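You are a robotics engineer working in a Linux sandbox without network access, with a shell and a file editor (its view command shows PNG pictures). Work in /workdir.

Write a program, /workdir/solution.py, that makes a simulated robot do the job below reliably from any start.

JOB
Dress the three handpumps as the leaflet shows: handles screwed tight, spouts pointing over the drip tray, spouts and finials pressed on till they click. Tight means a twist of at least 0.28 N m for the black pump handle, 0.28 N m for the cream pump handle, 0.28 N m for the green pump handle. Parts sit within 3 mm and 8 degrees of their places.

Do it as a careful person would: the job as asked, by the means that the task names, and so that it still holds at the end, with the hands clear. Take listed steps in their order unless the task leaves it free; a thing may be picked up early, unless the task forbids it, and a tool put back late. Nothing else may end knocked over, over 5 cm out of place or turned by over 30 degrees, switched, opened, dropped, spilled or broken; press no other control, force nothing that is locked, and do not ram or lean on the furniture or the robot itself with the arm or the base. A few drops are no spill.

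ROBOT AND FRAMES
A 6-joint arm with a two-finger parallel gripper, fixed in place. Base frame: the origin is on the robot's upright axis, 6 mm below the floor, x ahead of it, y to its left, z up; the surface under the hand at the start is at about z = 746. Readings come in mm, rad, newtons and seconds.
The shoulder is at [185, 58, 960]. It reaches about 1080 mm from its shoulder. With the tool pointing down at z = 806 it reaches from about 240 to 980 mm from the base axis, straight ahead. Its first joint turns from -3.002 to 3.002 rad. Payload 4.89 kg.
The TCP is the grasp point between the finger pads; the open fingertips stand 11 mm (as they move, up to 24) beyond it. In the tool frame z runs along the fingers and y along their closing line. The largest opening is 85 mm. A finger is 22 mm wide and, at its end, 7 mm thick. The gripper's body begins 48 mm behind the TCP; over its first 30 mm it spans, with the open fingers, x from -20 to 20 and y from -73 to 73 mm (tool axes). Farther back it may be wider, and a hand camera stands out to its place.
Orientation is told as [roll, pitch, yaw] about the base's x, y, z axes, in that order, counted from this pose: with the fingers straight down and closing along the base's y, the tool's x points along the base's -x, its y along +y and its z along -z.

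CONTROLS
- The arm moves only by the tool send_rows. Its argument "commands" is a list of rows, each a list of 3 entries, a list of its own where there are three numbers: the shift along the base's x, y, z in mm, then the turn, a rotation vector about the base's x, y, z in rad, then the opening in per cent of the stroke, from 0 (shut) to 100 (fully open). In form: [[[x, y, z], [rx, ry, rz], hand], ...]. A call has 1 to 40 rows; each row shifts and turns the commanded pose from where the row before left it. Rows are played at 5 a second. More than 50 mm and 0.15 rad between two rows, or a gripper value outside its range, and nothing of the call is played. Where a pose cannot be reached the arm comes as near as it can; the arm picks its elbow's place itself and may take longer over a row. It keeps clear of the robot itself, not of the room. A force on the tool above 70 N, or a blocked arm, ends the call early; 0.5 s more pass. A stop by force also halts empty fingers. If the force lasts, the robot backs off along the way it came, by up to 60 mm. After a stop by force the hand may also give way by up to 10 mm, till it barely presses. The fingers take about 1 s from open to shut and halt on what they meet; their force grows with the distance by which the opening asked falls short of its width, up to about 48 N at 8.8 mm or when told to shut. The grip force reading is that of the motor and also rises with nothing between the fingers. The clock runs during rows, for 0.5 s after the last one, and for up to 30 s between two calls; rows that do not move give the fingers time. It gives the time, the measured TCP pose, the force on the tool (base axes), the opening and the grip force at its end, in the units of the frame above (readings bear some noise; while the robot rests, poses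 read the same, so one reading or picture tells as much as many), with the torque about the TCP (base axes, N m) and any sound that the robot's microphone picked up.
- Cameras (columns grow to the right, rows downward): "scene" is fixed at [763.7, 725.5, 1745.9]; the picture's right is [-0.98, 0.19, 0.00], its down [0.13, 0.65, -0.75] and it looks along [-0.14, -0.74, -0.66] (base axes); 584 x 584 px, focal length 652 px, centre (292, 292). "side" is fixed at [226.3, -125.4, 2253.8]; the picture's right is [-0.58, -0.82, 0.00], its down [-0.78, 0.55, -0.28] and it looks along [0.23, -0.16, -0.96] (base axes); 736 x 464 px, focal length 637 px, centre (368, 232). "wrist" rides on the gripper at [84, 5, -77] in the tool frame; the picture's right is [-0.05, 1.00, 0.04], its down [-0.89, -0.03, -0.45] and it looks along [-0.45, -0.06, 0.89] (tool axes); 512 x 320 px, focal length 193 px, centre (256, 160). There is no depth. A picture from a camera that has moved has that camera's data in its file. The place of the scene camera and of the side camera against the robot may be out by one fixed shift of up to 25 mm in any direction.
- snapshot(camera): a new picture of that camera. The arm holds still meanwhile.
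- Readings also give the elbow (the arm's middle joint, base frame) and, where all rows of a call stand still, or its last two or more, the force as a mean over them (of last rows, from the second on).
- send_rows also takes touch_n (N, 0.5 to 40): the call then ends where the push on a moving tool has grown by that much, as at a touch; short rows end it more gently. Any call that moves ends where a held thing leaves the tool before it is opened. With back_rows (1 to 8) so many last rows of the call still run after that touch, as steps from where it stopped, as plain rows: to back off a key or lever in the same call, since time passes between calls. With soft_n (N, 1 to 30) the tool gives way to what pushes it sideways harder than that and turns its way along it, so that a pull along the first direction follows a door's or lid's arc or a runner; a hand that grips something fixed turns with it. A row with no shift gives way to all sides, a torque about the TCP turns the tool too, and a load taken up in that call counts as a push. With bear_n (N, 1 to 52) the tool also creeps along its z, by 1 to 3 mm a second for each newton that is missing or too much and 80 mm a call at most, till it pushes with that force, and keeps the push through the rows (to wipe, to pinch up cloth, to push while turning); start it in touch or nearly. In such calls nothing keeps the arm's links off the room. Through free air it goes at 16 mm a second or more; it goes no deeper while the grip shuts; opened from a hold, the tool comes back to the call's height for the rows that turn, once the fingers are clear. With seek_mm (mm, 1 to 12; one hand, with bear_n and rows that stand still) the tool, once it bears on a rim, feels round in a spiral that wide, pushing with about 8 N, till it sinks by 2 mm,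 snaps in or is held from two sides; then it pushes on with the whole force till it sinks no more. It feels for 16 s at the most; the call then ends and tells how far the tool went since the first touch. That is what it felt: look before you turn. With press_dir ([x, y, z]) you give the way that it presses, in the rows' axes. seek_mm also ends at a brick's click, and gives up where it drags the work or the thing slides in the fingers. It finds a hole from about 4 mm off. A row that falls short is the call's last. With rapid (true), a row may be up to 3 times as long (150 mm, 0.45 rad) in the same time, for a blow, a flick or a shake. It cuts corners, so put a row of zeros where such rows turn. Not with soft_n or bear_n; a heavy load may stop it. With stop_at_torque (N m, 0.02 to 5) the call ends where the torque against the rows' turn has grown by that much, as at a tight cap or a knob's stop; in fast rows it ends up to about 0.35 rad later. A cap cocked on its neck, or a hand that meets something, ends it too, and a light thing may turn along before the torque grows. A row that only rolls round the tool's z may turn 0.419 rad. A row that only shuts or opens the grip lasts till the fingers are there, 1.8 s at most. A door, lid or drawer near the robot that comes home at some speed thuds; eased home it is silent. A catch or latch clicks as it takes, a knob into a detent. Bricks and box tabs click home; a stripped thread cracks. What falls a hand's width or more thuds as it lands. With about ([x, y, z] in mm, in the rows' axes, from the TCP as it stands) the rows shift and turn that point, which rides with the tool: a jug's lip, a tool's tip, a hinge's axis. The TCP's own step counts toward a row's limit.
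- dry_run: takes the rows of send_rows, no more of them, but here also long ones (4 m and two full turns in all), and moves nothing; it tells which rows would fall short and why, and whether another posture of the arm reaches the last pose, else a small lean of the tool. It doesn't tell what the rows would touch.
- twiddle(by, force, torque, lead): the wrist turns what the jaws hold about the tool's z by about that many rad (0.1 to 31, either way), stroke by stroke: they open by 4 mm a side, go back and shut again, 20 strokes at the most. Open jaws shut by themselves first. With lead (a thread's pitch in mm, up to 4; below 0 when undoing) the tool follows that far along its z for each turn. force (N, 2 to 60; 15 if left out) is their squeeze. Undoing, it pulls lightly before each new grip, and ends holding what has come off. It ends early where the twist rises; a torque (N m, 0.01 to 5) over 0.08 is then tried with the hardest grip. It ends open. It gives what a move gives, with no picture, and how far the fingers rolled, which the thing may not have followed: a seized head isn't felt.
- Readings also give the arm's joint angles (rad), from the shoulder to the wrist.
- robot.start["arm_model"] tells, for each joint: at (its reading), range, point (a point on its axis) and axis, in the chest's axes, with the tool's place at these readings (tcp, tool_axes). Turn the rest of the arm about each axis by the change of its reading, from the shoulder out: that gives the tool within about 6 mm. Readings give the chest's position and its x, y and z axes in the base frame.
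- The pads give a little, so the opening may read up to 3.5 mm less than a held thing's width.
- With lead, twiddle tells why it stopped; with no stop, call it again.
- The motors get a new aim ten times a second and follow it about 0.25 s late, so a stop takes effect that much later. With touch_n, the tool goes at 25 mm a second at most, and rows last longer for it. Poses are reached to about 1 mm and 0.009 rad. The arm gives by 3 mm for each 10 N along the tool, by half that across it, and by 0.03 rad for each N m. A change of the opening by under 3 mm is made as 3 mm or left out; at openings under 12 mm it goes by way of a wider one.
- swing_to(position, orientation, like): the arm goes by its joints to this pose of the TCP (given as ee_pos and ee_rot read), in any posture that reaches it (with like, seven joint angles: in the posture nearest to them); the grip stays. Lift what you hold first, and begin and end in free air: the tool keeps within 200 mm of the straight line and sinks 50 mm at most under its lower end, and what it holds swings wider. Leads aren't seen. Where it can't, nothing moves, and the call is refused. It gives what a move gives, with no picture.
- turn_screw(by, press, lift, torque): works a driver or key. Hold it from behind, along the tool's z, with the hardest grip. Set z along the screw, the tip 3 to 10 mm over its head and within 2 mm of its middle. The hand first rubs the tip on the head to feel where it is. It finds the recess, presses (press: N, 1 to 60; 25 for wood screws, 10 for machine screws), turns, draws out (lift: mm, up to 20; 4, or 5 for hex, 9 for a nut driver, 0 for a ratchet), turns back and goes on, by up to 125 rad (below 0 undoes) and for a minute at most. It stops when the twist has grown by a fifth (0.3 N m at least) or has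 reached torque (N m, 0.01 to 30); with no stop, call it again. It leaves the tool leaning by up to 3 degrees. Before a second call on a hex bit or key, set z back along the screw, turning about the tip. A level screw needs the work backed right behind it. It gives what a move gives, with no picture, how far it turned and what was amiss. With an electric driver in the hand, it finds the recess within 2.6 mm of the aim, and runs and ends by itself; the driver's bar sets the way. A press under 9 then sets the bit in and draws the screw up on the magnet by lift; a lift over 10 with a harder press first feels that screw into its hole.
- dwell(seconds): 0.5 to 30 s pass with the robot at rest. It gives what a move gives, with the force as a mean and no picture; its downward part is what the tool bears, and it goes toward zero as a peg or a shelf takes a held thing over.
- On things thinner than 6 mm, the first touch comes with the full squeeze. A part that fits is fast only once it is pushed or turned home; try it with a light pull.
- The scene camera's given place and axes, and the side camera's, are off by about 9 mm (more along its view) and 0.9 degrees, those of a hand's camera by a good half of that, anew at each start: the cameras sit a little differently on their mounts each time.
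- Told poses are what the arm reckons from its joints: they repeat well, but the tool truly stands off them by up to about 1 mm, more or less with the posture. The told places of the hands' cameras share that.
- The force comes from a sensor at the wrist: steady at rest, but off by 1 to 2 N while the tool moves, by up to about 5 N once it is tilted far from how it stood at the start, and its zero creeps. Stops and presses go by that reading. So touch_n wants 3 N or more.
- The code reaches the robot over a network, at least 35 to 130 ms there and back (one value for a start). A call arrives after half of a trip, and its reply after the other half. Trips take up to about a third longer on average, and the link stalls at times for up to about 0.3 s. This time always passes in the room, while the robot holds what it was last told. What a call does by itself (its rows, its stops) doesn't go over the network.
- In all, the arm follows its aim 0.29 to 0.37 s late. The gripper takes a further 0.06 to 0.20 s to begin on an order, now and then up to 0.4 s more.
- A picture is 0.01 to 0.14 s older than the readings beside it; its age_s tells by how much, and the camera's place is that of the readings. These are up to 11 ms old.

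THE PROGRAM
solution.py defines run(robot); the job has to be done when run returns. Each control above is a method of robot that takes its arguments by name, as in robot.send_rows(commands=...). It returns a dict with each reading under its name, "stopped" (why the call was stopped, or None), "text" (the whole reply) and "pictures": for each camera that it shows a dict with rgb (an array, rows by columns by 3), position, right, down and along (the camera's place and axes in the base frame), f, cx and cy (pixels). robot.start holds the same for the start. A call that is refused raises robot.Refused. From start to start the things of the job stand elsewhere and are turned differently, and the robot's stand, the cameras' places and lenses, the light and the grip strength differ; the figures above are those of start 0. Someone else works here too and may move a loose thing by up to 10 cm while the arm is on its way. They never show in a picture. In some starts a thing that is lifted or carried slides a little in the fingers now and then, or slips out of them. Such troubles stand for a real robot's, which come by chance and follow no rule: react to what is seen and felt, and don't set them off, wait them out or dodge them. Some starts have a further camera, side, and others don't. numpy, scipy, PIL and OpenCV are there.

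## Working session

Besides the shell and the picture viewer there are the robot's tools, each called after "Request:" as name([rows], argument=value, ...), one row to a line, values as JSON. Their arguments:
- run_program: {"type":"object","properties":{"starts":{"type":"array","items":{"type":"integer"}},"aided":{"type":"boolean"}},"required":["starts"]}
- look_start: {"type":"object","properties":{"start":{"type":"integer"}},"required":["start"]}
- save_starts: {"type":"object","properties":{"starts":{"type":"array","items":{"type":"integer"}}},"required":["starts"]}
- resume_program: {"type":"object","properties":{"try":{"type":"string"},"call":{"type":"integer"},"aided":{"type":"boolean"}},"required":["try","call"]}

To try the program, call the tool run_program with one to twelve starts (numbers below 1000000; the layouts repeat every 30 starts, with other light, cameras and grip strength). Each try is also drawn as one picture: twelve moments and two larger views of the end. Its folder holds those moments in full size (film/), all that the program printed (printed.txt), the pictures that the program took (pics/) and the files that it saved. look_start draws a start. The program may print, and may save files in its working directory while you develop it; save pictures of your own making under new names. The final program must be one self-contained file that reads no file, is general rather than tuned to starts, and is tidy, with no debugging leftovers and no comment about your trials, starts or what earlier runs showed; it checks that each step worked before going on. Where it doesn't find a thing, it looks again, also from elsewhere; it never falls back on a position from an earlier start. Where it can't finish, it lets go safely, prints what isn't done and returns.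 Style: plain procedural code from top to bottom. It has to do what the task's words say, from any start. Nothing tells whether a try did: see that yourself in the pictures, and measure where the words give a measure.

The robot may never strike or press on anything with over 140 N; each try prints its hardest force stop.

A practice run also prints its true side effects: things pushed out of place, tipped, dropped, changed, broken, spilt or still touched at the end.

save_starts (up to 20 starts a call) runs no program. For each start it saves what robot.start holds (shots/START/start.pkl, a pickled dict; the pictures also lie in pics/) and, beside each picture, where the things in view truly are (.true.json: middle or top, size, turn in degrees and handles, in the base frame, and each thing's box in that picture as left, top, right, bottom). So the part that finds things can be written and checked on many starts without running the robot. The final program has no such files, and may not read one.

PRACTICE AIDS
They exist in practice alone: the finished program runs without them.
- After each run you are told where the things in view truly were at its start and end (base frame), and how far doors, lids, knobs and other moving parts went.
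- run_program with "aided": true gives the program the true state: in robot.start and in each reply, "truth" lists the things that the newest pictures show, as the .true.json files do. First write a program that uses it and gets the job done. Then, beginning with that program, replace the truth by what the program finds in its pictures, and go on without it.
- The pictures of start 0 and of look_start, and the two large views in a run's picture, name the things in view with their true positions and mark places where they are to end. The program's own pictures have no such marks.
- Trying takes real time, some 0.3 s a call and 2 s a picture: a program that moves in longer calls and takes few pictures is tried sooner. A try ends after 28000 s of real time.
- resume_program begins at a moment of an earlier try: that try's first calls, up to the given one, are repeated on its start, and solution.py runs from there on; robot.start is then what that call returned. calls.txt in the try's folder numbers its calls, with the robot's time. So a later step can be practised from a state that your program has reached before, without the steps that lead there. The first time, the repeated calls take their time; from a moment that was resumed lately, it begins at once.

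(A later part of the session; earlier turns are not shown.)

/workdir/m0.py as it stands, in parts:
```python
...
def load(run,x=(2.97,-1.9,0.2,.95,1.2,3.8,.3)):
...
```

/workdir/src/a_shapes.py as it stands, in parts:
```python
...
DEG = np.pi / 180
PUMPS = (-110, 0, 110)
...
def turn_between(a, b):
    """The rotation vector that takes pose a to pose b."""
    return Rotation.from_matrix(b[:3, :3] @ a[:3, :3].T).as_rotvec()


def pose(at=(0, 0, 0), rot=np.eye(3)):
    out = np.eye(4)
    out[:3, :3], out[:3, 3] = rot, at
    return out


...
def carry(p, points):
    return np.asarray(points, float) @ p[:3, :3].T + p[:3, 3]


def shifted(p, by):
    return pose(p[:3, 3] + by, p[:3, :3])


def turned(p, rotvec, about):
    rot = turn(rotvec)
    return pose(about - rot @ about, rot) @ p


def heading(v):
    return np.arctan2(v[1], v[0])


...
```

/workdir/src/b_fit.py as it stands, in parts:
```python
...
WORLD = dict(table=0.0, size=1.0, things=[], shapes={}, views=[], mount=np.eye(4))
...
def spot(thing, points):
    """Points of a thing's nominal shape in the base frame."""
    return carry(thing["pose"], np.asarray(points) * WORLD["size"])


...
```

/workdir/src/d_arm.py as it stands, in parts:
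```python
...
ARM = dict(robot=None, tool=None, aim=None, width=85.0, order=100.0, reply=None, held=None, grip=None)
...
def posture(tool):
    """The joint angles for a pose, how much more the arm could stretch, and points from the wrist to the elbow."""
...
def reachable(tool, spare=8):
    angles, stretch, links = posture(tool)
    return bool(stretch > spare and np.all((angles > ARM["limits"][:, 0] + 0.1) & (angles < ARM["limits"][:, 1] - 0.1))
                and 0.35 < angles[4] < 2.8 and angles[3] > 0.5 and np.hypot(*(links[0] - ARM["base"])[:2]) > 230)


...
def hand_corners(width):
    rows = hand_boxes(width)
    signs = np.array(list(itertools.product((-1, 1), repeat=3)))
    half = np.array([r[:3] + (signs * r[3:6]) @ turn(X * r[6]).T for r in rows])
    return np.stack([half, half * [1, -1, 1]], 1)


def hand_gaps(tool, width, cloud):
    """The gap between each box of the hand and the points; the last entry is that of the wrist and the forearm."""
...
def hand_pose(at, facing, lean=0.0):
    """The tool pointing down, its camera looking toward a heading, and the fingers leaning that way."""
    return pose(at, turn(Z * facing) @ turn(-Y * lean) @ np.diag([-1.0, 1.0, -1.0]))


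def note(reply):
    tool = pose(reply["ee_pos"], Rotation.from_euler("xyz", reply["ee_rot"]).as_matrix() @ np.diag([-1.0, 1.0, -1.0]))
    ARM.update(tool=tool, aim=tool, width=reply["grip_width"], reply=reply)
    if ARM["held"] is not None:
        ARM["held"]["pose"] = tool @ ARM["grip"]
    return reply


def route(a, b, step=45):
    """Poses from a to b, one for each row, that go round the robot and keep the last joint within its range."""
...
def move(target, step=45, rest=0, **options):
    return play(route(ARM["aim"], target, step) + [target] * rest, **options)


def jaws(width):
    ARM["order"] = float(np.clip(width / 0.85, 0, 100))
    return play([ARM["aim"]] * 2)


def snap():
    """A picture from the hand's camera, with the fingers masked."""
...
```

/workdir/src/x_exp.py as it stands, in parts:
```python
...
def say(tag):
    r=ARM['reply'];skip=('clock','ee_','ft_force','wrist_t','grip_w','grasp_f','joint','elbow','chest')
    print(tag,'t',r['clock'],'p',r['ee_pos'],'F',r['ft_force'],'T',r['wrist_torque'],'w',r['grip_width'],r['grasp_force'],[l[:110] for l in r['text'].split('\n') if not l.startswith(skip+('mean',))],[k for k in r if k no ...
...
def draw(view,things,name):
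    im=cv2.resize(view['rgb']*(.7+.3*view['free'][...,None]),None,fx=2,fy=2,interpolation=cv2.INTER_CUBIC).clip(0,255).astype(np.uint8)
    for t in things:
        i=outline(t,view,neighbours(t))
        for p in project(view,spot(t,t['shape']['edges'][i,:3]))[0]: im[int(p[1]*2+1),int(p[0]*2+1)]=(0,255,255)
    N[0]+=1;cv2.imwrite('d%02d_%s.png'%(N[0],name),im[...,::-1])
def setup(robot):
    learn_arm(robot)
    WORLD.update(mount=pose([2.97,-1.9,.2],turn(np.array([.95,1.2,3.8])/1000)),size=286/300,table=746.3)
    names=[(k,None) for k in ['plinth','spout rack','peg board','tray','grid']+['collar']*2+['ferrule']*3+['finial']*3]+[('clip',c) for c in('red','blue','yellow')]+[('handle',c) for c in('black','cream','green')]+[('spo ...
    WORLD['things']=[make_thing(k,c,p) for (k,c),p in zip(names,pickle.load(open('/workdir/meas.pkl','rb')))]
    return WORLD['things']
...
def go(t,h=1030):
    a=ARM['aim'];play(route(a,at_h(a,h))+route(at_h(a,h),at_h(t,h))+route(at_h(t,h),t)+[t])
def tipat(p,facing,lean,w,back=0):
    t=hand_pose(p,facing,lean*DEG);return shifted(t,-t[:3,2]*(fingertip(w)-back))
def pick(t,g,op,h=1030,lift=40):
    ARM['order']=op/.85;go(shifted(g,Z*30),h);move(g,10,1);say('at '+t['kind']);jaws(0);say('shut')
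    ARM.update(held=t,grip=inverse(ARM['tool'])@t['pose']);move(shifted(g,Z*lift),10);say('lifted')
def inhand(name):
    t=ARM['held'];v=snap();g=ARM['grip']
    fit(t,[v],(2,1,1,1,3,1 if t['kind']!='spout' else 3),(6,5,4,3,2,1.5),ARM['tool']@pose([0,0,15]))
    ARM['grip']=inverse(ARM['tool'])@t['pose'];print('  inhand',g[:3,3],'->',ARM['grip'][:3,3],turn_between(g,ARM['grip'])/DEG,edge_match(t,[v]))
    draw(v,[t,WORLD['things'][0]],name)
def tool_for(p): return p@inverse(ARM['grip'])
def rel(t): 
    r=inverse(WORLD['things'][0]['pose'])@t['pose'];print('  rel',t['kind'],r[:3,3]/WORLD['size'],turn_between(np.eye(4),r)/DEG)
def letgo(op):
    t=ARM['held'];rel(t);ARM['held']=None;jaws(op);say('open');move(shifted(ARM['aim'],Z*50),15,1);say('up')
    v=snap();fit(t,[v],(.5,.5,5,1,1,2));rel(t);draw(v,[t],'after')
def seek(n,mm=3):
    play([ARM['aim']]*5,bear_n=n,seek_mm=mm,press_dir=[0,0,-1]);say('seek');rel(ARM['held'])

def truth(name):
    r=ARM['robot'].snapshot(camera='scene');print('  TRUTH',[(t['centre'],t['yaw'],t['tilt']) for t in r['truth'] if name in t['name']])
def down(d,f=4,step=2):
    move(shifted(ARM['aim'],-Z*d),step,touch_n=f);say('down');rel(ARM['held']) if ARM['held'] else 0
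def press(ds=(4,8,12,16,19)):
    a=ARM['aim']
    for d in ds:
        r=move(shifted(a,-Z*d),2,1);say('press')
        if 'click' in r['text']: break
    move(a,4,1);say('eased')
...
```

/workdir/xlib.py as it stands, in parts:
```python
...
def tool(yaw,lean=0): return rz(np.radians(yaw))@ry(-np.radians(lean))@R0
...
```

```bash
cd /workdir && sed -n '1,/^def run/p' e2.py | sed '$d' >> src/x_exp.py && cat >> src/x_exp.py <<'EOF'
def cloud_but(*skip):
    return np.vstack([spot(t,t['shape']['skin']) for t in WORLD['things'] if not any(t is k for k in skip)])
def gap(tool,w,cloud):
    low=carry(tool,hand_corners(w))[...,2].min()-WORLD['table']
    return min(hand_gaps(tool,w,cloud[np.linalg.norm(cloud-tool[:3,3],axis=1)<450]).min(),low+6)
def resumed(robot):
    s0=pickle.load(open('/workdir/shots/0/start.pkl','rb'));robot.start['arm_model']=s0['arm_model']
    return setup(robot)
def spun(goal,facing):
    t=tool_for(goal);return turned(goal,Z*(facing-heading(np.cross(t[:3,1],Z))),goal[:3,3])
EOF
cat > e3.py <<'EOF'
def run(robot):
    th=resumed(robot);P=th[0];s=WORLD['size'];back=heading(P['pose'][:3,1])
    slot=lambda x,y,z:P['pose']@pose(np.array([x,y,z])*s)
    th[3]['pose']=slot(0,121,4);th[4]['pose']=slot(0,121,8)
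    for n,k in enumerate((0,2,1)): th[19+k]['pose']=slot(PUMPS[n],55,32)
    th[5]['pose']=slot(-110,0,28);th[13]['pose']=slot(-110,0,73);th[7]['pose']=slot(-110,0,89)
    T=th[19];g=tipat(spot(T,[0,0,135]),back,0,10,16);ARM['order']=30/.85
    go(shifted(g,Z*50),1020);move(g,10,1);jaws(0);say('shut')
    press((10,18,22,26,30,33));truth('spout')
    a=ARM['aim'];move(shifted(a,Z*5),1,2);say('pull');move(a,1,2);jaws(30);move(shifted(a,Z*60),15);truth('spout')
    T=th[16];ax=T['pose'][:3,2];cl=cloud_but(T);best=[]
    for lean in (10,20,30,40):
        for z in (70,90,110):
            g=tipat(spot(T,[0,0,z]),heading(-ax),lean,33,10);print(lean,z,round(gap(g,48,cl),1),end='; ')
    T=th[17];ax=T['pose'][:3,2];cl=cloud_but(T);best=[]
    for lean in (30,40):
        for z in (70,80,90,100,110):
            g=tipat(spot(T,[0,0,z]),heading(-ax),lean,33,8);best.append((gap(g,48,cl),lean,z,g))
    print([b[:3] for b in best]);g=max(best,key=lambda b:b[0])[3]
    pick(T,g,48,1100,lift=60);inhand('handle')
    best=[]
    for f in np.arange(-180,180,15):
        goal=spun(slot(-110,0,115),f*DEG);t=tool_for(goal)
        if reachable(t): best.append((gap(t,33,cl)+10*np.sin(posture(t)[0][4]),f,goal))
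    print([(round(b[0]),b[1]) for b in best]);goal=max(best,key=lambda b:b[0])[2]
    go(tool_for(shifted(goal,Z*30)),1100);inhand('handle');move(tool_for(shifted(goal,Z*21)),4,1);rel(T)
    down(20);seek(8);truth('cream');inhand('on')
    T=ARM['held'];ARM['held']=None;jaws(60);a=ARM['aim'];truth('cream');move(shifted(a,-a[:3,2]*60),10,1);v=snap();draw(v,[T],'free');truth('cream')
    move(shifted(ARM['aim'],Z*120))
    g=tipat(spot(T,[0,0,115]),back,0,36);go(g,1150);say('over')
    for k in range(3):
        r=note(robot.twiddle(by=12,force=15,torque=0.4,lead=1.5));print(r['text']);truth('cream')
        if r['stopped']: break
    jaws(60);move(shifted(ARM['aim'],Z*80),15)
    H=T;T=th[10];pick(T,tipat(spot(T,[0,0,4]),back+1.2,0,23),40,1120)
    v=snap()
    go(tool_for(spun(slot(-110,0,300),back)),1120);inhand('finial');move(tool_for(spun(slot(-110,0,290),back)),4,1)
    down(25);seek(8);press((4,8,12,16,20,24,28));letgo(40);truth('')
EOF
cat src/a_shapes.py src/b_fit.py src/d_arm.py src/x_exp.py e3.py > solution.py; python -c "import solution"
```

```text
(no output)
```

Request:
resume_program(try="006_start0", call=120, aided=true)

```text
start 0: the program ran to its end; ended at 423 s after 61 calls; force stops 0; side effects: none; picture: runs/007_start0/film.png
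truly, at the start (base frame, mm): drip tray middle [467.0, -302.0, 756.0], turned 40.0 degrees; drip grid middle [458.0, -592.0, 760.0], turned -41.0 degrees; pillar collar middle [632.0, -89.0, 753.0], turned -122.0 degrees; red pump clip middle [231.0, -382.0, 781.0], turned 67.0 degrees; handle ferrule middle [662.0, 51.0, 759.0], turned 115.0 degrees; pillar collar middle [522.0, -86.0, 753.0], turned -132.0 degrees; blue pump clip middle [184.0, -548.0, 781.0], turned -93.0 degrees; handle ferrule middle [830.0, -344.0, 759.0], turned -92.0 degrees; pillar collar middle [1009.0, -313.0, 753.0], turned -149.0 degrees; yellow pump clip middle [338.0, -672.0, 781.0], turned 63.0 degrees; handle ferrule middle [756.0, -273.0, 759.0], turned -44.0 degrees; black pump handle middle [670.0, -136.0, 761.0], turned 157.0 degrees; brass finial middle [315.0, -320.0, 760.0], turned -7.0 degrees; swan neck spout middle [165.0, -645.0, 840.0], turned -127.0 degrees; cream pump handle middle [670.0, 21.0, 761.0], turned -79.0 degrees; brass finial middle [805.0, -232.0, 760.0], turned 100.0 degrees
truly, at the end (base frame, mm): drip tray middle [626.0, -448.0, 762.0], turned -130.0 degrees; drip grid middle [625.0, -449.0, 770.0], turned -130.0 degrees; pillar collar middle [632.0, -89.0, 753.0], turned -122.0 degrees; red pump clip middle [595.0, -287.0, 852.0], turned -130.0 degrees; handle ferrule middle [662.0, 51.0, 759.0], turned 115.0 degrees; pillar collar middle [604.0, -294.0, 782.0], turned -173.0 degrees; blue pump clip middle [184.0, -548.0, 781.0], turned -93.0 degrees; handle ferrule middle [830.0, -344.0, 759.0], turned -92.0 degrees; pillar collar middle [1009.0, -313.0, 753.0], turned -149.0 degrees; yellow pump clip middle [338.0, -672.0, 781.0], turned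 63.0 degrees; handle ferrule middle [605.0, -294.0, 846.0], turned -111.0 degrees; black pump handle middle [670.0, -131.0, 761.0], turned 153.0 degrees; brass finial middle [315.0, -320.0, 760.0], turned -7.0 degrees; swan neck spout middle [667.0, -345.0, 856.0], turned -126.0 degrees; cream pump handle middle [559.0, -168.0, 762.0], turned 55.0 degrees; brass finial middle [781.0, -166.0, 760.0], turned 98.0 degrees
 1.0]]
fingers rolled: 0.0
strokes: 0
stopped: the jaws are shut, and hold nothing
  TRUTH [([559.0, -168.0, 762.0], 55.0, 87)]
at finial t 381.3 p [805.4, -231.0, 773.1] F [0.1, -0.6, 0.5] T [0.07, 0.02, 0.0] w 40.0 0.0 [] []
shut t 383.0 p [805.3, -230.9, 773.9] F [-0.7, -0.5, 0.3] T [0.05, -0.07, -0.02] w 0.0 37.7 [] []
lifted t 384.6 p [805.3, -230.8, 813.9] F [-0.5, -0.5, 0.1] T [0.05, -0.07, -0.01] w 0.0 37.4 [] []
  inhand [-0.34  0.29 27.6 ] -> [-0.34  0.29 27.6 ] [-0. -0. -0.] (0.0, 0.0)
down t 394.0 p [604.2, -294.1, 1025.0] F [-0.3, 0.0, 0.6] T [-0.03, -0.02, 0.0] w 0.0 38.3 [] []
  rel finial [-109.27    0.65  263.39] [ 0.16 -0.09 59.82]
seek t 406.6 p [604.7, -294.1, 945.5] F [-0.4, -0.2, 0.4] T [-0.01, -0.06, 0.01] w 0.0 38.0 [] []
  rel finial [-109.61    1.05  180.  ] [ 0.16 -0.09 59.82]
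press t 408.1 p [604.5, -293.8, 941.4] F [-0.5, -0.3, 0.6] T [0.02, -0.05, 0.0] w 0.0 37.5 [] []
press t 409.5 p [604.7, -294.0, 937.6] F [-0.3, -0.2, 0.6] T [0.0, -0.04, 0.01] w 0.0 37.6 [] []
press t 411.0 p [604.5, -293.8, 933.4] F [-0.2, -0.1, 0.7] T [-0.01, -0.01, -0.01] w 0.0 38.1 [] []
press t 412.4 p [604.6, -293.8, 929.4] F [-0.3, 0.1, 0.5] T [-0.04, -0.04, 0.0] w 0.0 37.7 [] []
press t 413.9 p [604.5, -293.6, 925.5] F [-0.3, -0.2, 0.7] T [0.03, -0.03, 0.0] w 0.0 38.2 [] []
press t 415.3 p [604.7, -293.9, 921.2] F [-0.3, 0.1, 1.2] T [-0.03, -0.06, 0.0] w 0.0 38.1 [] []
press t 416.8 p [604.6, -293.9, 917.6] F [-0.3, -0.3, 0.2] T [0.04, -0.04, -0.02] w 0.0 37.7 [] []
eased t 419.2 p [604.8, -293.6, 945.5] F [-0.7, -0.5, -0.2] T [0.06, -0.09, -0.04] w 0.0 37.9 [] []
  rel finial [-110.08    0.79  180.  ] [ 0.16 -0.09 59.82]
open t 420.9 p [604.8, -293.6, 945.5] F [-0.2, -0.6, 0.2] T [0.05, -0.03, -0.04] w 40.0 0.1 [] []
up t 422.5 p [604.6, -293.4, 996.1] F [-0.4, -0.2, 0.1] T [0.02, -0.05, -0.03] w 40.0 0.1 [] []
  rel finial [-110.17    0.69  173.11] [ 0.17 -0.1  59.84]
  TRUTH [([626.0, -448.0, 762.0], -130.0, 0), ([625.0, -449.0, 770.0], -130.0, 0), ([632.0, -89.0, 753.0], -122.0, 0), ([595.0, -287.0, 852.0], -130.0, 0), ([662.0, 51.0, 759.0], 115.0, 0), ([604.0, -294.0, 782.0], -173.0, 0), ([184.0, -548.0, 781.0], -93.0, 0), ([830.0, -344.0, 759.0], -92.0, 0), ([1009.0, -313.0, 753.0], -149.0, 0), ([338.0, -672.0, 781.0], 63.0, 0), ([605.0, -294.0, 846.0], -111.0, 0), ([670.0, -131.0, 761.0], 153.0, 87), ([315.0, -320.0, 760.0], -7.0, 0), ([667.0, -345.0, 856.0], -126.0, 0), ([559.0, -168.0, 762.0], 55.0, 87), ([781.0, -166.0, 760.0], 98.0, 0)]
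```

```bash
cd /workdir && head -42 runs/007_start0/printed.txt | cut -c1-420
```

```text
shut t 304.6 p [644.6, -327.0, 913.2] F [-1.0, -0.4, 0.5] T [-0.14, 0.01, -0.01] w 9.5 47.6 [] ['stopped', 'text', 'clock', 'ee_pos', 'ee_rot', 'ft_force', 'mean force', 'wrist_torque', 'grip_width', 'grasp_force', 'joint angles', 'elbow', "joints allow a turn about the tool's z of", 'chest position', 'chest axes', 'truth', 'pictures']
press t 306.7 p [644.6, -327.4, 912.8] F [-2.6, 1.5, 18.9] T [0.06, 0.22, -0.01] w 9.5 47.4 [] []
press t 308.5 p [645.8, -328.4, 912.1] F [-3.2, 1.5, 34.2] T [0.01, 0.23, -0.01] w 9.5 47.5 [] []
press t 310.0 p [646.0, -329.1, 911.7] F [-2.3, 0.8, 39.7] T [0.07, 0.15, -0.01] w 9.5 47.3 [] []
press t 311.4 p [643.3, -326.2, 908.1] F [-16.1, 12.1, 45.8] T [-0.12, 0.12, 0.09] w 9.5 47.7 ['heard: snap'] ['heard']
press t 312.9 p [643.5, -326.6, 906.7] F [-13.4, 8.0, 49.6] T [-0.04, 0.08, 0.05] w 9.5 48.1 [] []
press t 314.1 p [643.9, -327.2, 904.1] F [-12.1, 7.1, 47.9] T [-0.15, -0.11, 0.06] w 9.5 47.4 [] []
eased t 316.8 p [644.0, -327.3, 904.1] F [-2.9, -1.0, -14.1] T [-0.45, -0.42, 0.01] w 9.5 47.9 [] []
  TRUTH [([668.0, -345.0, 856.0], -126.0, 1)]
pull t 319.1 p [644.1, -327.3, 904.2] F [-1.4, -2.3, -25.4] T [-0.47, -0.38, 0.0] w 9.5 48.2 [] []
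  TRUTH [([667.0, -345.0, 856.0], -126.0, 0)]
10 70 -1.2; 10 90 3.3; 10 110 -13.3; 20 70 -0.4; 20 90 -10.2; 20 110 -14.9; 30 70 -0.5; 30 90 -10.1; 30 110 -15.4; 40 70 -3.4; 40 90 -5.9; 40 110 -10.9; [(np.float64(-3.4917125701904297), 30, 70), (np.float64(-3.4917125701904297), 30, 80), (np.float64(-3.214282989501953), 30, 90), (np.float64(-0.35016822814941406), 30, 100), (np.float64(7.924257278442383), 30, 110), (np.float64(-7.509635925292969), 40, 70), (np.float
at handle t 333.7 p [703.5, 22.0, 777.6] F [-1.5, -0.4, 0.6] T [0.01, -0.19, 0.02] w 48.4 0.1 [] []
shut t 335.3 p [703.6, 22.1, 777.8] F [-2.1, -0.4, 1.5] T [0.04, -0.27, -0.02] w 35.6 45.3 [] []
lifted t 337.4 p [703.4, 21.9, 837.8] F [-2.1, -0.3, -1.3] T [0.03, -0.27, -0.01] w 35.6 45.0 [] []
  inhand [-87.42  -0.67  73.84] -> [-85.77   0.9   72.01] [-0.05 -0.27 -0.06] (np.float64(0.5644170686772022), np.float64(352.9615740577101))
[(42, np.int64(-180)), (41, np.int64(-165)), (40, np.int64(-150)), (41, np.int64(-135)), (42, np.int64(-120)), (43, np.int64(-105)), (42, np.int64(-90)), (42, np.int64(-75)), (45, np.int64(-60)), (45, np.int64(-45)), (45, np.int64(-30)), (45, np.int64(-15)), (42, np.int64(0)), (41, np.int64(15)), (42, np.int64(30)), (41, np.int64(45)), (41, np.int64(60)), (41, np.int64(75)), (41, np.int64(90)), (43, np.int64(105)), (
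  inhand [-85.77   0.9   72.01] -> [-84.63   1.87  71.93] [-0.2   0.18 -0.31] (np.float64(0.6032373631617726), np.float64(342.57427041816516))
  rel handle [-144.85  -25.62  269.32] [-56.26 -12.79 147.01]
down t 346.6 p [659.8, -206.2, 1070.2] F [-0.9, 1.4, -0.4] T [-0.24, -0.2, 0.15] w 35.6 45.7 [] []
  rel handle [-145.47  -25.04  248.34] [-56.26 -12.79 147.01]
seek t 359.3 p [658.9, -206.2, 990.6] F [-0.8, 0.8, -0.8] T [-0.14, -0.15, 0.11] w 35.6 44.8 [] []
  rel handle [-144.86  -25.77  164.85] [-56.26 -12.79 147.01]
  TRUTH [([638.0, -213.0, 959.0], 101.0, 42)]
  inhand [-84.63   1.87  71.93] -> [-84.61   0.98  72.29] [0.24 0.04 0.32] (np.float64(0.5769498065814931), np.float64(350.0854960581561))
  TRUTH [([559.0, -168.0, 762.0], 55.0, 87)]
  TRUTH [([559.0, -168.0, 762.0], 55.0, 87)]
over t 367.8 p [646.0, -190.3, 885.1] F [-0.1, 0.1, 0.8] T [-0.04, 0.0, 0.0] w 60.5 0.0 [] []
clock: 370.9
ee_pos: [646.0, -190.3, 885.2]
ee_rot: [0.004, 0.0, -0.698]
ft_force: [-0.2, 0.2, 0.4]
mean force: [-0.41, -0.02, 0.56]
wrist_torque: [-0.05, 0.0, 0.01]
grip_width: 0.0
grasp_force: 29.6
joint angles: [-0.534, 0.428, 0.0, 1.738, 2.166, 1.567, 0.164]
elbow: [215.1, -83.9, 1347.1]
chest position: [-0.1, -0.0, 959.9]
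chest axes: [[1.0, 0.0, 0.0], [0.0, 1.0, 0.0], [0.0, 0.0, 1.0]]
fingers rolled: 0.0
strokes: 0
```

```bash
cd /workdir && cat > tile.py <<'EOF'
import sys,cv2,numpy as np
sc=float(sys.argv[1]);cols=int(sys.argv[2]);ims=[cv2.imread(f) for f in sys.argv[3:]]
ims=[cv2.resize(i,None,fx=sc,fy=sc,interpolation=cv2.INTER_AREA if sc<1 else cv2.INTER_CUBIC) for i in ims]
h=max(i.shape[0] for i in ims);w=max(i.shape[1] for i in ims)
ims=[np.pad(i,((0,h-i.shape[0]),(0,w-i.shape[1]),(0,0))) for i in ims]
for i,f in zip(ims,sys.argv[3:]): cv2.putText(i,f.split('/')[-1][:-4],(3,12),0,.4,(0,255,255),1)
while len(ims)%cols: ims.append(ims[0]*0)
cv2.imwrite('v/a.png',np.vstack([np.hstack(ims[k:k+cols]) for k in range(0,len(ims),cols)]))
EOF
python tile.py 0.6 2 runs/007_start0/d0[1-4]*
```

```text
(no output)
```

View /workdir/v/a.png

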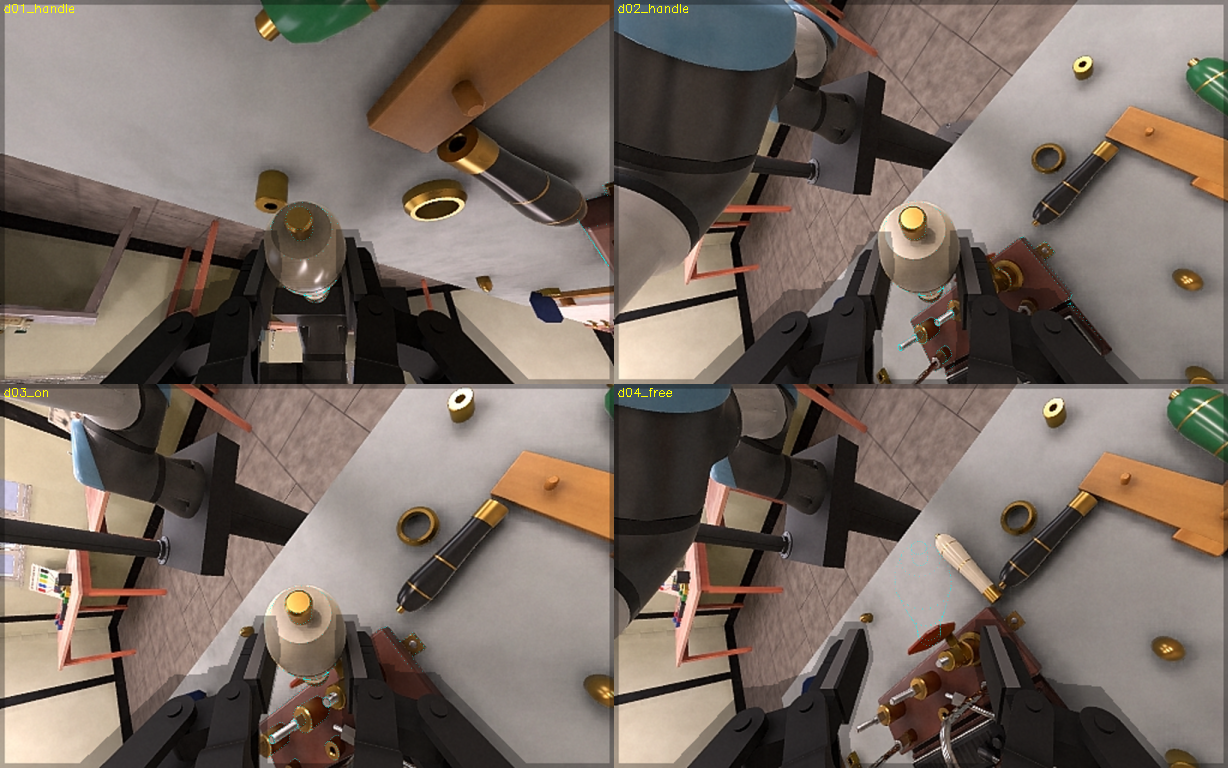

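```bash
cd /workdir
cat >> src/x_exp.py <<'EOF'
_note=note
def note(r):
    if r.get('stopped') and 'changed by' not in r['stopped'] or r.get('heard'): print('   !!',r['clock'],r.get('stopped'),r.get('heard'))
    return _note(r)
def press(ds=(4,8,12,16,19)):
    a=ARM['aim']
    for d in ds:
        r=move(shifted(a,-Z*d),2,1);say('press')
        if r.get('heard'): break
    move(shifted(ARM['tool'],Z*.0),4,1);say('eased')
EOF
python - <<'EOF'
s=open('e3.py').read()
a=s.index("    T=th[19];g=");b=s.index("    T=th[17]")
s=s[:a]+'''    T=th[20];cl=cloud_but(T)
    for off in (0,20,40,60,80,-20):
        g=hand_pose([0,0,0],back+off*DEG,30*DEG);g=shifted(g,spot(T,[0,0,39])-carry(g,[9,0,24]));print(off,gap(g,25,cl),gap(g,10,cl),reachable(g),hand_gaps(g,10,spot(T,T['shape']['skin'])))
    g=hand_pose([0,0,0],back+30*DEG,30*DEG);g=shifted(g,spot(T,[0,0,39])-carry(g,[9,0,24]));ARM['order']=25/.85
    go(shifted(g,Z*50),1020);move(g,10,1);jaws(0);say('shut');draw(snap(),[T,P],'nut')
    press((8,12,15,18,20,22,24,26,28,30,33));jaws(25);move(shifted(g,Z*90),15)
'''+s[b:]
s=s.replace("if reachable(t): best","if reachable(t) and posture(t)[0][3]<1.9: best")
s=s.replace("H=T;T=th[10];pick","H=T;T=th[10];truth('finial');go(tipat(spot(T,[0,0,200]),back+1.2,0,23),1120);truth('finial');move(shifted(ARM['aim'],-Z*70));truth('finial');move(shifted(ARM['aim'],-Z*70));truth('finial')\n    c=[t['centre'] for t in robot.snapshot(camera='scene')['truth'] if 'finial' in t['name'] and t['centre'][0]>600][0];T['pose'][:2,3]=c[:2];pick").replace("40,1120)\n    v=snap()","40,850)")
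open('e3.py','w').write(s)
EOF
cat src/a_shapes.py src/b_fit.py src/d_arm.py src/x_exp.py e3.py > solution.py; python -c "import solution"
```

```text
(no output)
```

Request:
resume_program(try="006_start0", call=120, aided=true)

```text
start 0: the program ran to its end; ended at 420 s after 65 calls; force stops 0; side effects: none; picture: runs/008_start0/film.png
truly, at the start (base frame, mm): drip tray middle [467.0, -302.0, 756.0], turned 40.0 degrees; drip grid middle [458.0, -592.0, 760.0], turned -41.0 degrees; pillar collar middle [632.0, -89.0, 753.0], turned -122.0 degrees; red pump clip middle [231.0, -382.0, 781.0], turned 67.0 degrees; handle ferrule middle [662.0, 51.0, 759.0], turned 115.0 degrees; pillar collar middle [522.0, -86.0, 753.0], turned -132.0 degrees; blue pump clip middle [184.0, -548.0, 781.0], turned -93.0 degrees; handle ferrule middle [830.0, -344.0, 759.0], turned -92.0 degrees; pillar collar middle [1009.0, -313.0, 753.0], turned -149.0 degrees; yellow pump clip middle [338.0, -672.0, 781.0], turned 63.0 degrees; handle ferrule middle [756.0, -273.0, 759.0], turned -44.0 degrees; black pump handle middle [670.0, -136.0, 761.0], turned 157.0 degrees; brass finial middle [315.0, -320.0, 760.0], turned -7.0 degrees; swan neck spout middle [165.0, -645.0, 840.0], turned -127.0 degrees; cream pump handle middle [670.0, 21.0, 761.0], turned -79.0 degrees; brass finial middle [805.0, -232.0, 760.0], turned 100.0 degrees
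truly, at the end (base frame, mm): drip tray middle [626.0, -448.0, 762.0], turned -130.0 degrees; drip grid middle [625.0, -449.0, 770.0], turned -130.0 degrees; pillar collar middle [632.0, -89.0, 753.0], turned -122.0 degrees; red pump clip middle [595.0, -287.0, 852.0], turned -130.0 degrees; handle ferrule middle [662.0, 51.0, 759.0], turned 115.0 degrees; pillar collar middle [604.0, -294.0, 782.0], turned -173.0 degrees; blue pump clip middle [184.0, -548.0, 781.0], turned -93.0 degrees; handle ferrule middle [830.0, -344.0, 759.0], turned -92.0 degrees; pillar collar middle [1009.0, -313.0, 753.0], turned -149.0 degrees; yellow pump clip middle [338.0, -672.0, 781.0], turned 63.0 degrees; handle ferrule middle [605.0, -294.0, 846.0], turned -111.0 degrees; black pump handle middle [670.0, -136.0, 761.0], turned 157.0 degrees; brass finial middle [315.0, -320.0, 760.0], turned -7.0 degrees; swan neck spout middle [670.0, -346.0, 856.0], turned -125.0 degrees; cream pump handle middle [668.0, 21.0, 761.0], turned -78.0 degrees; brass finial middle [604.0, -294.0, 876.0], turned 28.0 degrees
20.0, 760.0], -7.0, 0), ([787.0, -184.0, 760.0], 98.0, 0)]
at finial t 380.1 p [784.7, -177.1, 773.8] F [-0.3, 0.0, 0.6] T [-0.02, -0.04, -0.01] w 40.0 0.0 [] []
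shut t 381.7 p [784.7, -177.1, 774.0] F [-0.1, 0.1, 1.0] T [-0.03, -0.02, -0.01] w 23.6 47.6 [] []
lifted t 383.4 p [784.5, -177.0, 813.5] F [-0.1, -0.1, -1.1] T [0.0, -0.01, -0.02] w 23.6 47.6 [] []
  inhand [-0.37  0.06 27.7 ] -> [-2.36  0.85 26.67] [ 0.17  1.58 -0.03] (np.float64(0.7228182629194394), np.float64(60.71710309407023))
down t 392.6 p [601.5, -292.4, 1024.5] F [-0.2, 0.0, 0.3] T [-0.02, -0.01, -0.01] w 23.6 47.5 [] []
  rel finial [-109.26    0.14  263.93] [ 0.15 -0.16 59.38]
seek t 405.3 p [601.9, -292.2, 944.5] F [-0.4, -0.2, 0.3] T [0.02, -0.06, -0.01] w 23.6 47.6 [] []
  rel finial [-109.7     0.33  180.01] [ 0.15 -0.16 59.38]
press t 406.8 p [602.0, -292.3, 940.7] F [-0.6, 0.0, -0.1] T [-0.02, -0.07, 0.0] w 23.6 47.5 [] []
press t 408.2 p [602.1, -292.5, 936.2] F [-0.3, 0.2, 0.3] T [-0.03, -0.03, -0.01] w 23.6 47.6 [] []
press t 409.7 p [602.1, -292.3, 933.1] F [0.0, -0.1, 0.0] T [0.0, 0.01, 0.0] w 23.6 47.5 [] []
press t 411.1 p [601.4, -292.1, 928.2] F [0.0, 0.0, 0.3] T [-0.02, 0.02, 0.01] w 23.6 48.2 [] []
press t 412.6 p [601.6, -292.4, 924.5] F [-0.3, 0.0, -0.3] T [-0.01, -0.03, -0.01] w 23.6 47.7 [] []
press t 414.0 p [601.6, -292.3, 920.9] F [-0.3, -0.1, 0.0] T [0.0, -0.02, -0.01] w 23.6 47.2 [] []
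press t 415.5 p [601.6, -292.2, 916.6] F [-0.3, -0.1, 0.0] T [0.0, -0.03, -0.02] w 23.6 48.2 [] []
eased t 416.5 p [601.6, -292.2, 916.7] F [-0.5, -0.1, 0.5] T [0.01, -0.05, -0.02] w 23.6 48.0 [] []
  rel finial [-109.49    0.09  150.85] [ 0.15 -0.16 59.38]
open t 418.0 p [601.8, -292.4, 917.5] F [0.1, 0.0, 0.9] T [0.01, 0.02, -0.03] w 39.6 0.0 [] []
up t 419.6 p [601.2, -291.9, 967.1] F [0.2, -0.4, 0.1] T [0.03, 0.04, -0.02] w 39.6 0.1 [] []
  rel finial [-109.49    0.12  151.88] [ 0.18 -0.15 59.4 ]
  TRUTH [([626.0, -448.0, 762.0], -130.0, 0), ([625.0, -449.0, 770.0], -130.0, 0), ([632.0, -89.0, 753.0], -122.0, 0), ([595.0, -287.0, 852.0], -130.0, 0), ([662.0, 51.0, 759.0], 115.0, 0), ([604.0, -294.0, 782.0], -173.0, 0), ([184.0, -548.0, 781.0], -93.0, 0), ([830.0, -344.0, 759.0], -92.0, 0), ([1009.0, -313.0, 753.0], -149.0, 0), ([338.0, -672.0, 781.0], 63.0, 0), ([605.0, -294.0, 846.0], -111.0, 0), ([670.0, -136.0, 761.0], 157.0, 87), ([315.0, -320.0, 760.0], -7.0, 0), ([670.0, -346.0, 856.0], -125.0, 3), ([668.0, 21.0, 761.0], -78.0, 87), ([604.0, -294.0, 876.0], 28.0, 0)]
```

```bash
cd /workdir && grep -v -E "^(chest|elbow|joint a|ee_rot|mean f|grasp_f)" runs/008_start0/printed.txt | head -75 | cut -c1-260
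```

```text
0 5.351764678955078 3.9479146003723145 True [ 0.23  7.23  0.12  2.13 17.28 10.61 16.28 12.73 35.   35.   30.13]
20 -1.3672409057617188 -0.03471660614013672 True [ 0.52  7.52  0.43  2.14 17.4  10.16 16.16 12.31 35.   35.   30.05]
40 1.4819139242172241 -0.3955698013305664 True [ 0.35  7.35  0.29  2.1  17.39  9.96 16.39 10.9  35.   35.   29.18]
60 -6.259726047515869 -6.148772716522217 True [ 0.23  7.23  0.18  2.2  17.28 10.19 15.8   8.5  35.   35.   26.88]
80 -1.9513607025146484 2.565807342529297 True [ 0.31  7.31  0.24  2.34 17.5   9.91 15.26  4.06 35.   35.   23.48]
-20 -1.3672409057617188 -0.03471660614013672 True [ 0.31  7.31  0.24  2.34 17.47 10.16 16.2  12.31 35.   35.   30.05]
shut t 305.7 p [505.4, -486.7, 839.1] F [0.6, 1.2, 0.3] T [-0.15, 0.11, -0.11] w 9.5 47.5 [] ['stopped', 'text', 'clock', 'ee_pos', 'ee_rot', 'ft_force', 'mean force', 'wrist_torque', 'grip_width', 'grasp_force', 'joint angles', 'elbow', "joints allow a turn a
press t 307.7 p [504.9, -487.2, 838.8] F [0.2, 4.8, 17.5] T [-0.06, -0.03, -0.13] w 9.5 47.5 [] []
press t 309.1 p [504.6, -487.3, 838.7] F [0.5, 6.3, 24.2] T [0.03, -0.1, -0.09] w 9.5 48.0 [] []
press t 310.4 p [504.5, -487.3, 838.6] F [0.5, 7.3, 30.7] T [0.09, -0.13, -0.09] w 9.5 47.9 [] []
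press t 311.6 p [504.5, -487.1, 838.5] F [0.0, 6.5, 37.1] T [0.01, -0.11, -0.09] w 9.5 47.3 [] []
press t 312.9 p [504.6, -487.3, 838.5] F [-2.3, 10.1, 41.9] T [0.1, -0.06, -0.11] w 9.5 47.3 [] []
   !! 314.2 None snap
press t 314.2 p [503.8, -486.6, 837.2] F [-2.8, 10.3, 44.1] T [0.14, -0.2, -0.07] w 9.5 47.9 ['heard: snap'] ['heard']
eased t 316.0 p [503.8, -486.6, 837.2] F [1.4, 0.8, 0.5] T [-0.18, 0.08, -0.12] w 9.5 47.4 [] []
[(np.float64(-3.4917125701904297), 30, 70), (np.float64(-3.4917125701904297), 30, 80), (np.float64(-3.214282989501953), 30, 90), (np.float64(-0.35016822814941406), 30, 100), (np.float64(7.924257278442383), 30, 110), (np.float64(-7.509635925292969), 40, 70), (n
at handle t 329.1 p [702.2, 22.4, 777.8] F [-1.8, -0.3, 0.4] T [0.02, -0.22, 0.02] w 48.1 0.0 [] []
shut t 330.7 p [702.2, 22.4, 778.0] F [-2.3, -0.1, 1.6] T [0.05, -0.29, 0.0] w 35.6 47.6 [] []
   !! 332.1 stopped in row 5: the held thing left the tool; the commanded pose is now the measured one None
lifted t 332.1 p [702.3, 22.6, 817.7] F [-2.0, -0.5, 0.1] T [0.06, -0.22, -0.01] w 0.0 12.2 ['stopped in row 5: the held thing left the tool; the commanded pose is now the measured one'] ['stopped in row 5']
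  inhand [-86.41  -0.24  72.97] -> [-87.72  -0.52  72.79] [ 0.19 -0.04  0.3 ] (np.float64(0.12751176017546437), np.float64(185.66924724908694))
[(41, np.int64(-135)), (42, np.int64(-120)), (43, np.int64(-105)), (44, np.int64(-90)), (44, np.int64(-75)), (45, np.int64(-60)), (45, np.int64(-45)), (45, np.int64(-30)), (45, np.int64(-15)), (44, np.int64(0)), (43, np.int64(15)), (42, np.int64(30)), (41, np.
  inhand [-87.72  -0.52  72.79] -> [-86.01  -0.18  70.93] [-0.48 -1.17 -0.75] (np.float64(0.07311037017265917), np.float64(217.22130606888186))
  rel handle [-139.89  -22.86  263.62] [-53.35 -11.4  151.47]
down t 341.5 p [656.8, -214.0, 1067.5] F [-0.7, 1.4, 0.4] T [-0.18, -0.12, 0.2] w 0.0 38.5 [] []
  rel handle [-139.94  -23.45  243.06] [-53.35 -11.4  151.47]
seek t 354.1 p [656.8, -214.4, 987.1] F [-1.4, 0.8, 0.9] T [-0.14, -0.23, 0.09] w 0.0 38.1 [] []
  rel handle [-139.61  -23.18  158.72] [-53.35 -11.4  151.47]
  TRUTH [([668.0, 21.0, 761.0], -78.0, 87)]
  inhand [-86.01  -0.18  70.93] -> [-86.07  -0.25  70.66] [-0.01 -0.18 -0.02] (np.float64(0.006094646645183982), np.float64(221.36023267885417))
  TRUTH [([668.0, 21.0, 761.0], -78.0, 87)]
  TRUTH [([668.0, 21.0, 761.0], -78.0, 87)]
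over t 362.9 p [637.3, -194.8, 878.8] F [-0.5, -0.1, 0.3] T [0.0, -0.08, -0.01] w 59.6 0.0 [] []
   !! 366.0 the jaws are shut, and hold nothing None
clock: 366.0
ee_pos: [637.3, -194.8, 878.9]
ft_force: [-0.2, -0.3, 0.5]
wrist_torque: [0.01, -0.03, -0.01]
grip_width: 0.0
fingers rolled: 0.0
strokes: 0
stopped: the jaws are shut, and hold nothing
  TRUTH [([668.0, 21.0, 761.0], -78.0, 87)]
  TRUTH [([315.0, -320.0, 760.0], -7.0, 0), ([805.0, -232.0, 760.0], 100.0, 0)]
  TRUTH [([315.0, -320.0, 760.0], -7.0, 0), ([805.0, -232.0, 760.0], 100.0, 0)]
  TRUTH [([315.0, -320.0, 760.0], -7.0, 0), ([805.0, -232.0, 760.0], 100.0, 0)]
  TRUTH [([315.0, -320.0, 760.0], -7.0, 0), ([787.0, -184.0, 760.0], 98.0, 0)]
at finial t 380.1 p [784.7, -177.1, 773.8] F [-0.3, 0.0, 0.6] T [-0.02, -0.04, -0.01] w 40.0 0.0 [] []
shut t 381.7 p [784.7, -177.1, 774.0] F [-0.1, 0.1, 1.0] T [-0.03, -0.02, -0.01] w 23.6 47.6 [] []
lifted t 383.4 p [784.5, -177.0, 813.5] F [-0.1, -0.1, -1.1] T [0.0, -0.01, -0.02] w 23.6 47.6 [] []
  inhand [-0.37  0.06 27.7 ] -> [-2.36  0.85 26.67] [ 0.17  1.58 -0.03] (np.float64(0.7228182629194394), np.float64(60.71710309407023))
down t 392.6 p [601.5, -292.4, 1024.5] F [-0.2, 0.0, 0.3] T [-0.02, -0.01, -0.01] w 23.6 47.5 [] []
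  rel finial [-109.26    0.14  263.93] [ 0.15 -0.16 59.38]
seek t 405.3 p [601.9, -292.2, 944.5] F [-0.4, -0.2, 0.3] T [0.02, -0.06, -0.01] w 23.6 47.6 [] []
  rel finial [-109.7     0.33  180.01] [ 0.15 -0.16 59.38]
press t 406.8 p [602.0, -292.3, 940.7] F [-0.6, 0.0, -0.1] T [-0.02, -0.07, 0.0] w 23.6 47.5 [] []
press t 408.2 p [602.1, -292.5, 936.2] F [-0.3, 0.2, 0.3] T [-0.03, -0.03, -0.01] w 23.6 47.6 [] []
press t 409.7 p [602.1, -292.3, 933.1] F [0.0, -0.1, 0.0] T [0.0, 0.01, 0.0] w 23.6 47.5 [] []
press t 411.1 p [601.4, -292.1, 928.2] F [0.0, 0.0, 0.3] T [-0.02, 0.02, 0.01] w 23.6 48.2 [] []
press t 412.6 p [601.6, -292.4, 924.5] F [-0.3, 0.0, -0.3] T [-0.01, -0.03, -0.01] w 23.6 47.7 [] []
press t 414.0 p [601.6, -292.3, 920.9] F [-0.3, -0.1, 0.0] T [0.0, -0.02, -0.01] w 23.6 47.2 [] []
press t 415.5 p [601.6, -292.2, 916.6] F [-0.3, -0.1, 0.0] T [0.0, -0.03, -0.02] w 23.6 48.2 [] []
eased t 416.5 p [601.6, -292.2, 916.7] F [-0.5, -0.1, 0.5] T [0.01, -0.05, -0.02] w 23.6 48.0 [] []
  rel finial [-109.49    0.09  150.85] [ 0.15 -0.16 59.38]
open t 418.0 p [601.8, -292.4, 917.5] F [0.1, 0.0, 0.9] T [0.01, 0.02, -0.03] w 39.6 0.0 [] []
up t 419.6 p [601.2, -291.9, 967.1] F [0.2, -0.4, 0.1] T [0.03, 0.04, -0.02] w 39.6 0.1 [] []
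  rel finial [-109.49    0.12  151.88] [ 0.18 -0.15 59.4 ]
  TRUTH [([626.0, -448.0, 762.0], -130.0, 0), ([625.0, -449.0, 770.0], -130.0, 0), ([632.0, -89.0, 753.0], -122.0, 0), ([595.0, -287.0, 852.0], -130.0, 0), ([662.0, 51.0, 759.0], 115.0, 0), ([604.0, -294.0, 782.0], -173.0, 0), ([184.0, -548.0, 781.0], -93.0, 0
```

```bash
cd /workdir
cat > e4.py <<'EOF'
def dry(poses):
    chain=[ARM['aim']]+poses
    rows=[[(q[:3,3]-p[:3,3]).round(3).tolist(),turn_between(p,q).round(5).tolist(),100] for p,q in zip(chain,chain[1:])]
    return ARM['robot'].dry_run(commands=rows)
def run(robot):
    th=setup(robot)
    print(robot.start['arm_model']['range'])
    move(hand_pose([600,-290,1100],-.5));say('a')
    for lean in (60,-60,-85):
        for f in range(-180,180,30):
            t=hand_pose([600,-290,1000],-.5+f*DEG,lean*DEG);r=route(ARM['aim'],t);d=dry(r)
            print(lean,f,len(r),posture(t)[0],reachable(t),d['text'][:400].replace('\n',' | '))
    print(d)
EOF
cat src/a_shapes.py src/b_fit.py src/d_arm.py src/x_exp.py e4.py > solution.py; cat runs/008_start0/calls.txt | sed -n 12,26p
```

```text
12 29.9 s send_rows
13 31.6 s send_rows
14 33.2 s send_rows
15 34.9 s send_rows
16 39.9 s send_rows
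17 40.0 s snapshot
18 41.3 s send_rows
19 44.9 s send_rows
20 46.2 s send_rows
21 47.8 s send_rows
22 47.9 s snapshot
23 53.4 s send_rows
24 55.0 s send_rows
25 56.7 s send_rows
26 58.3 s send_rows
```

Request:
run_program(starts=[0], aided=true)

```text
start 0: the program crashed; ended at 3 s after 28 calls; force stops 0; side effects: none; picture: runs/009_start0/film.png
truly, at the start (base frame, mm): drip tray middle [467.0, -302.0, 756.0], turned 40.0 degrees; drip grid middle [458.0, -592.0, 760.0], turned -41.0 degrees; pillar collar middle [632.0, -89.0, 753.0], turned -122.0 degrees; red pump clip middle [231.0, -382.0, 781.0], turned 67.0 degrees; handle ferrule middle [662.0, 51.0, 759.0], turned 115.0 degrees; pillar collar middle [522.0, -86.0, 753.0], turned -132.0 degrees; blue pump clip middle [184.0, -548.0, 781.0], turned -93.0 degrees; handle ferrule middle [830.0, -344.0, 759.0], turned -92.0 degrees; pillar collar middle [1009.0, -313.0, 753.0], turned -149.0 degrees; yellow pump clip middle [338.0, -672.0, 781.0], turned 63.0 degrees; handle ferrule middle [756.0, -273.0, 759.0], turned -44.0 degrees; black pump handle middle [670.0, -136.0, 761.0], turned 157.0 degrees; brass finial middle [315.0, -320.0, 760.0], turned -7.0 degrees; swan neck spout middle [165.0, -645.0, 840.0], turned -127.0 degrees; cream pump handle middle [670.0, 21.0, 761.0], turned -79.0 degrees; brass finial middle [805.0, -232.0, 760.0], turned 100.0 degrees
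truly, at the end (base frame, mm): drip tray middle [467.0, -302.0, 756.0], turned 40.0 degrees; drip grid middle [458.0, -592.0, 760.0], turned -41.0 degrees; pillar collar middle [632.0, -89.0, 753.0], turned -122.0 degrees; red pump clip middle [231.0, -382.0, 781.0], turned 67.0 degrees; handle ferrule middle [662.0, 51.0, 759.0], turned 115.0 degrees; pillar collar middle [522.0, -86.0, 753.0], turned -132.0 degrees; blue pump clip middle [184.0, -548.0, 781.0], turned -93.0 degrees; handle ferrule middle [830.0, -344.0, 759.0], turned -92.0 degrees; pillar collar middle [1009.0, -313.0, 753.0], turned -149.0 degrees; yellow pump clip middle [338.0, -672.0, 781.0], turned 63.0 degrees; handle ferrule middle [756.0, -273.0, 759.0], turned -44.0 degrees; black pump handle middle [670.0, -136.0, 761.0], turned 157.0 degrees; brass finial middle [315.0, -320.0, 760.0], turned -7.0 degrees; swan neck spout middle [165.0, -645.0, 840.0], turned -127.0 degrees; cream pump handle middle [670.0, 21.0, 761.0], turned -79.0 degrees; brass finial middle [805.0, -232.0, 760.0], turned 100.0 degrees
reach
60 -60 13 [-0.4   0.42  1.96  3.    2.48  0.84] True every row is in reach
60 -30 9 [-0.56  0.35  2.18  3.53  1.97  0.25] True every row is in reach
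60 0 8 [-0.83  0.29  2.29  3.6   1.29 -0.17] True every row is in reach
60 30 10 [-1.04  0.26  2.23  3.2   0.71 -0.73] True every row is in reach
60 60 11 [-1.09  0.26  1.96  2.12  0.53 -1.7 ] True every row is in reach
60 90 15 [-1.03  0.48  1.49  1.24  0.73 -2.44] True every row is in reach
60 120 18 [-0.92  0.73  1.03  0.81  1.04 -2.8 ] True every row is in reach
60 150 20 [-0.79  0.95  0.62  0.53  1.37 -3.03] False every row is in reach
-60 -180 24 [-0.83  0.29  2.29  3.6   1.29  2.97] False every row is in reach
-60 -150 21 [-1.04  0.26  2.23  3.2   0.71  2.41] True every row is in reach
-60 -120 17 [-1.09  0.26  1.96  2.12  0.53  1.44] True every row is in reach
-60 -90 15 [-1.03  0.48  1.49  1.24  0.73  0.7 ] True every row is in reach
-60 -60 12 [-0.92  0.73  1.03  0.81  1.04  0.34] True every row is in reach
-60 -30 9 [-0.79  0.95  0.62  0.53  1.37  0.12] True every row is in reach
-60 0 8 [-0.66  1.06  0.41  0.43  1.71 -0.08] False every row is in reach
-60 30 9 [-0.53  0.94  0.65  0.62  2.04 -0.3 ] True every row is in reach
-60 60 12 [-0.43  0.71  1.1   1.04  2.37 -0.64] True every row is in reach
-60 90 14 [-0.37  0.48  1.61  1.87  2.6  -1.32] True every row is in reach
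-60 120 18 [-0.4   0.42  1.96  3.    2.48 -2.3 ] True every row is in reach
-60 150 21 [-0.56  0.35  2.18  3.53  1.97 -2.9 ] True every row is in reach
-85 -180 26 [-0.86  0.63  2.29  4.39  1.22  3.11] False every row is in reach
-85 -150 26 [-1.1   0.66  2.18  4.2   0.45  2.96] False every row is in reach
Traceback (most recent call last):
  File "solution.py", line 577, in run
    t=hand_pose([600,-290,1000],-.5+f*DEG,lean*DEG);r=route(ARM['aim'],t);d=dry(r)
                                                                            ~~~^^^
  File "solution.py", line 570, in dry
    return ARM['robot'].dry_run(commands=rows)
           ~~~~~~~~~~~~~~~~~~~~^^^^^^^^^^^^^^^
Refused: the rows must be a list of 1 to 40 entries
```

```bash
cd /workdir && head -30 runs/009_start0/printed.txt | cut -c1-330
```

```text
[[-2.96706, 2.96706], [-1.65806, 1.95477], [0.0, 0.0], [0.03491, 2.86234], [-1.15192, 4.76475], [-2.96706, 2.96706], [-3.05433, 3.05433]]
a t 2.2 p [600.2, -289.4, 1099.5] F [-0.6, 0.1, 0.1] T [-0.03, -0.08, -0.01] w 85.1 0.0 [] ['stopped', 'text', 'clock', 'ee_pos', 'ee_rot', 'ft_force', 'wrist_torque', 'grip_width', 'grasp_force', 'joint angles', 'elbow', "joints allow a turn about the tool's z of", 'chest position', 'chest axes', 'truth', 'pictures']
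60 -180 23 [-0.66  1.06  0.41  0.43  1.71  3.06] False every row is in reach
60 -150 21 [-0.53  0.94  0.65  0.62  2.04  2.84] True every row is in reach
60 -120 18 [-0.43  0.71  1.1   1.04  2.37  2.51] True every row is in reach
60 -90 14 [-0.37  0.48  1.61  1.87  2.6   1.82] True every row is in reach
60 -60 13 [-0.4   0.42  1.96  3.    2.48  0.84] True every row is in reach
60 -30 9 [-0.56  0.35  2.18  3.53  1.97  0.25] True every row is in reach
60 0 8 [-0.83  0.29  2.29  3.6   1.29 -0.17] True every row is in reach
60 30 10 [-1.04  0.26  2.23  3.2   0.71 -0.73] True every row is in reach
60 60 11 [-1.09  0.26  1.96  2.12  0.53 -1.7 ] True every row is in reach
60 90 15 [-1.03  0.48  1.49  1.24  0.73 -2.44] True every row is in reach
60 120 18 [-0.92  0.73  1.03  0.81  1.04 -2.8 ] True every row is in reach
60 150 20 [-0.79  0.95  0.62  0.53  1.37 -3.03] False every row is in reach
-60 -180 24 [-0.83  0.29  2.29  3.6   1.29  2.97] False every row is in reach
-60 -150 21 [-1.04  0.26  2.23  3.2   0.71  2.41] True every row is in reach
-60 -120 17 [-1.09  0.26  1.96  2.12  0.53  1.44] True every row is in reach
-60 -90 15 [-1.03  0.48  1.49  1.24  0.73  0.7 ] True every row is in reach
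-60 -60 12 [-0.92  0.73  1.03  0.81  1.04  0.34] True every row is in reach
-60 -30 9 [-0.79  0.95  0.62  0.53  1.37  0.12] True every row is in reach
-60 0 8 [-0.66  1.06  0.41  0.43  1.71 -0.08] False every row is in reach
-60 30 9 [-0.53  0.94  0.65  0.62  2.04 -0.3 ] True every row is in reach
-60 60 12 [-0.43  0.71  1.1   1.04  2.37 -0.64] True every row is in reach
-60 90 14 [-0.37  0.48  1.61  1.87  2.6  -1.32] True every row is in reach
-60 120 18 [-0.4   0.42  1.96  3.    2.48 -2.3 ] True every row is in reach
-60 150 21 [-0.56  0.35  2.18  3.53  1.97 -2.9 ] True every row is in reach
-85 -180 26 [-0.86  0.63  2.29  4.39  1.22  3.11] False every row is in reach
-85 -150 26 [-1.1   0.66  2.18  4.2   0.45  2.96] False every row is in reach
Traceback (most recent call last):
```

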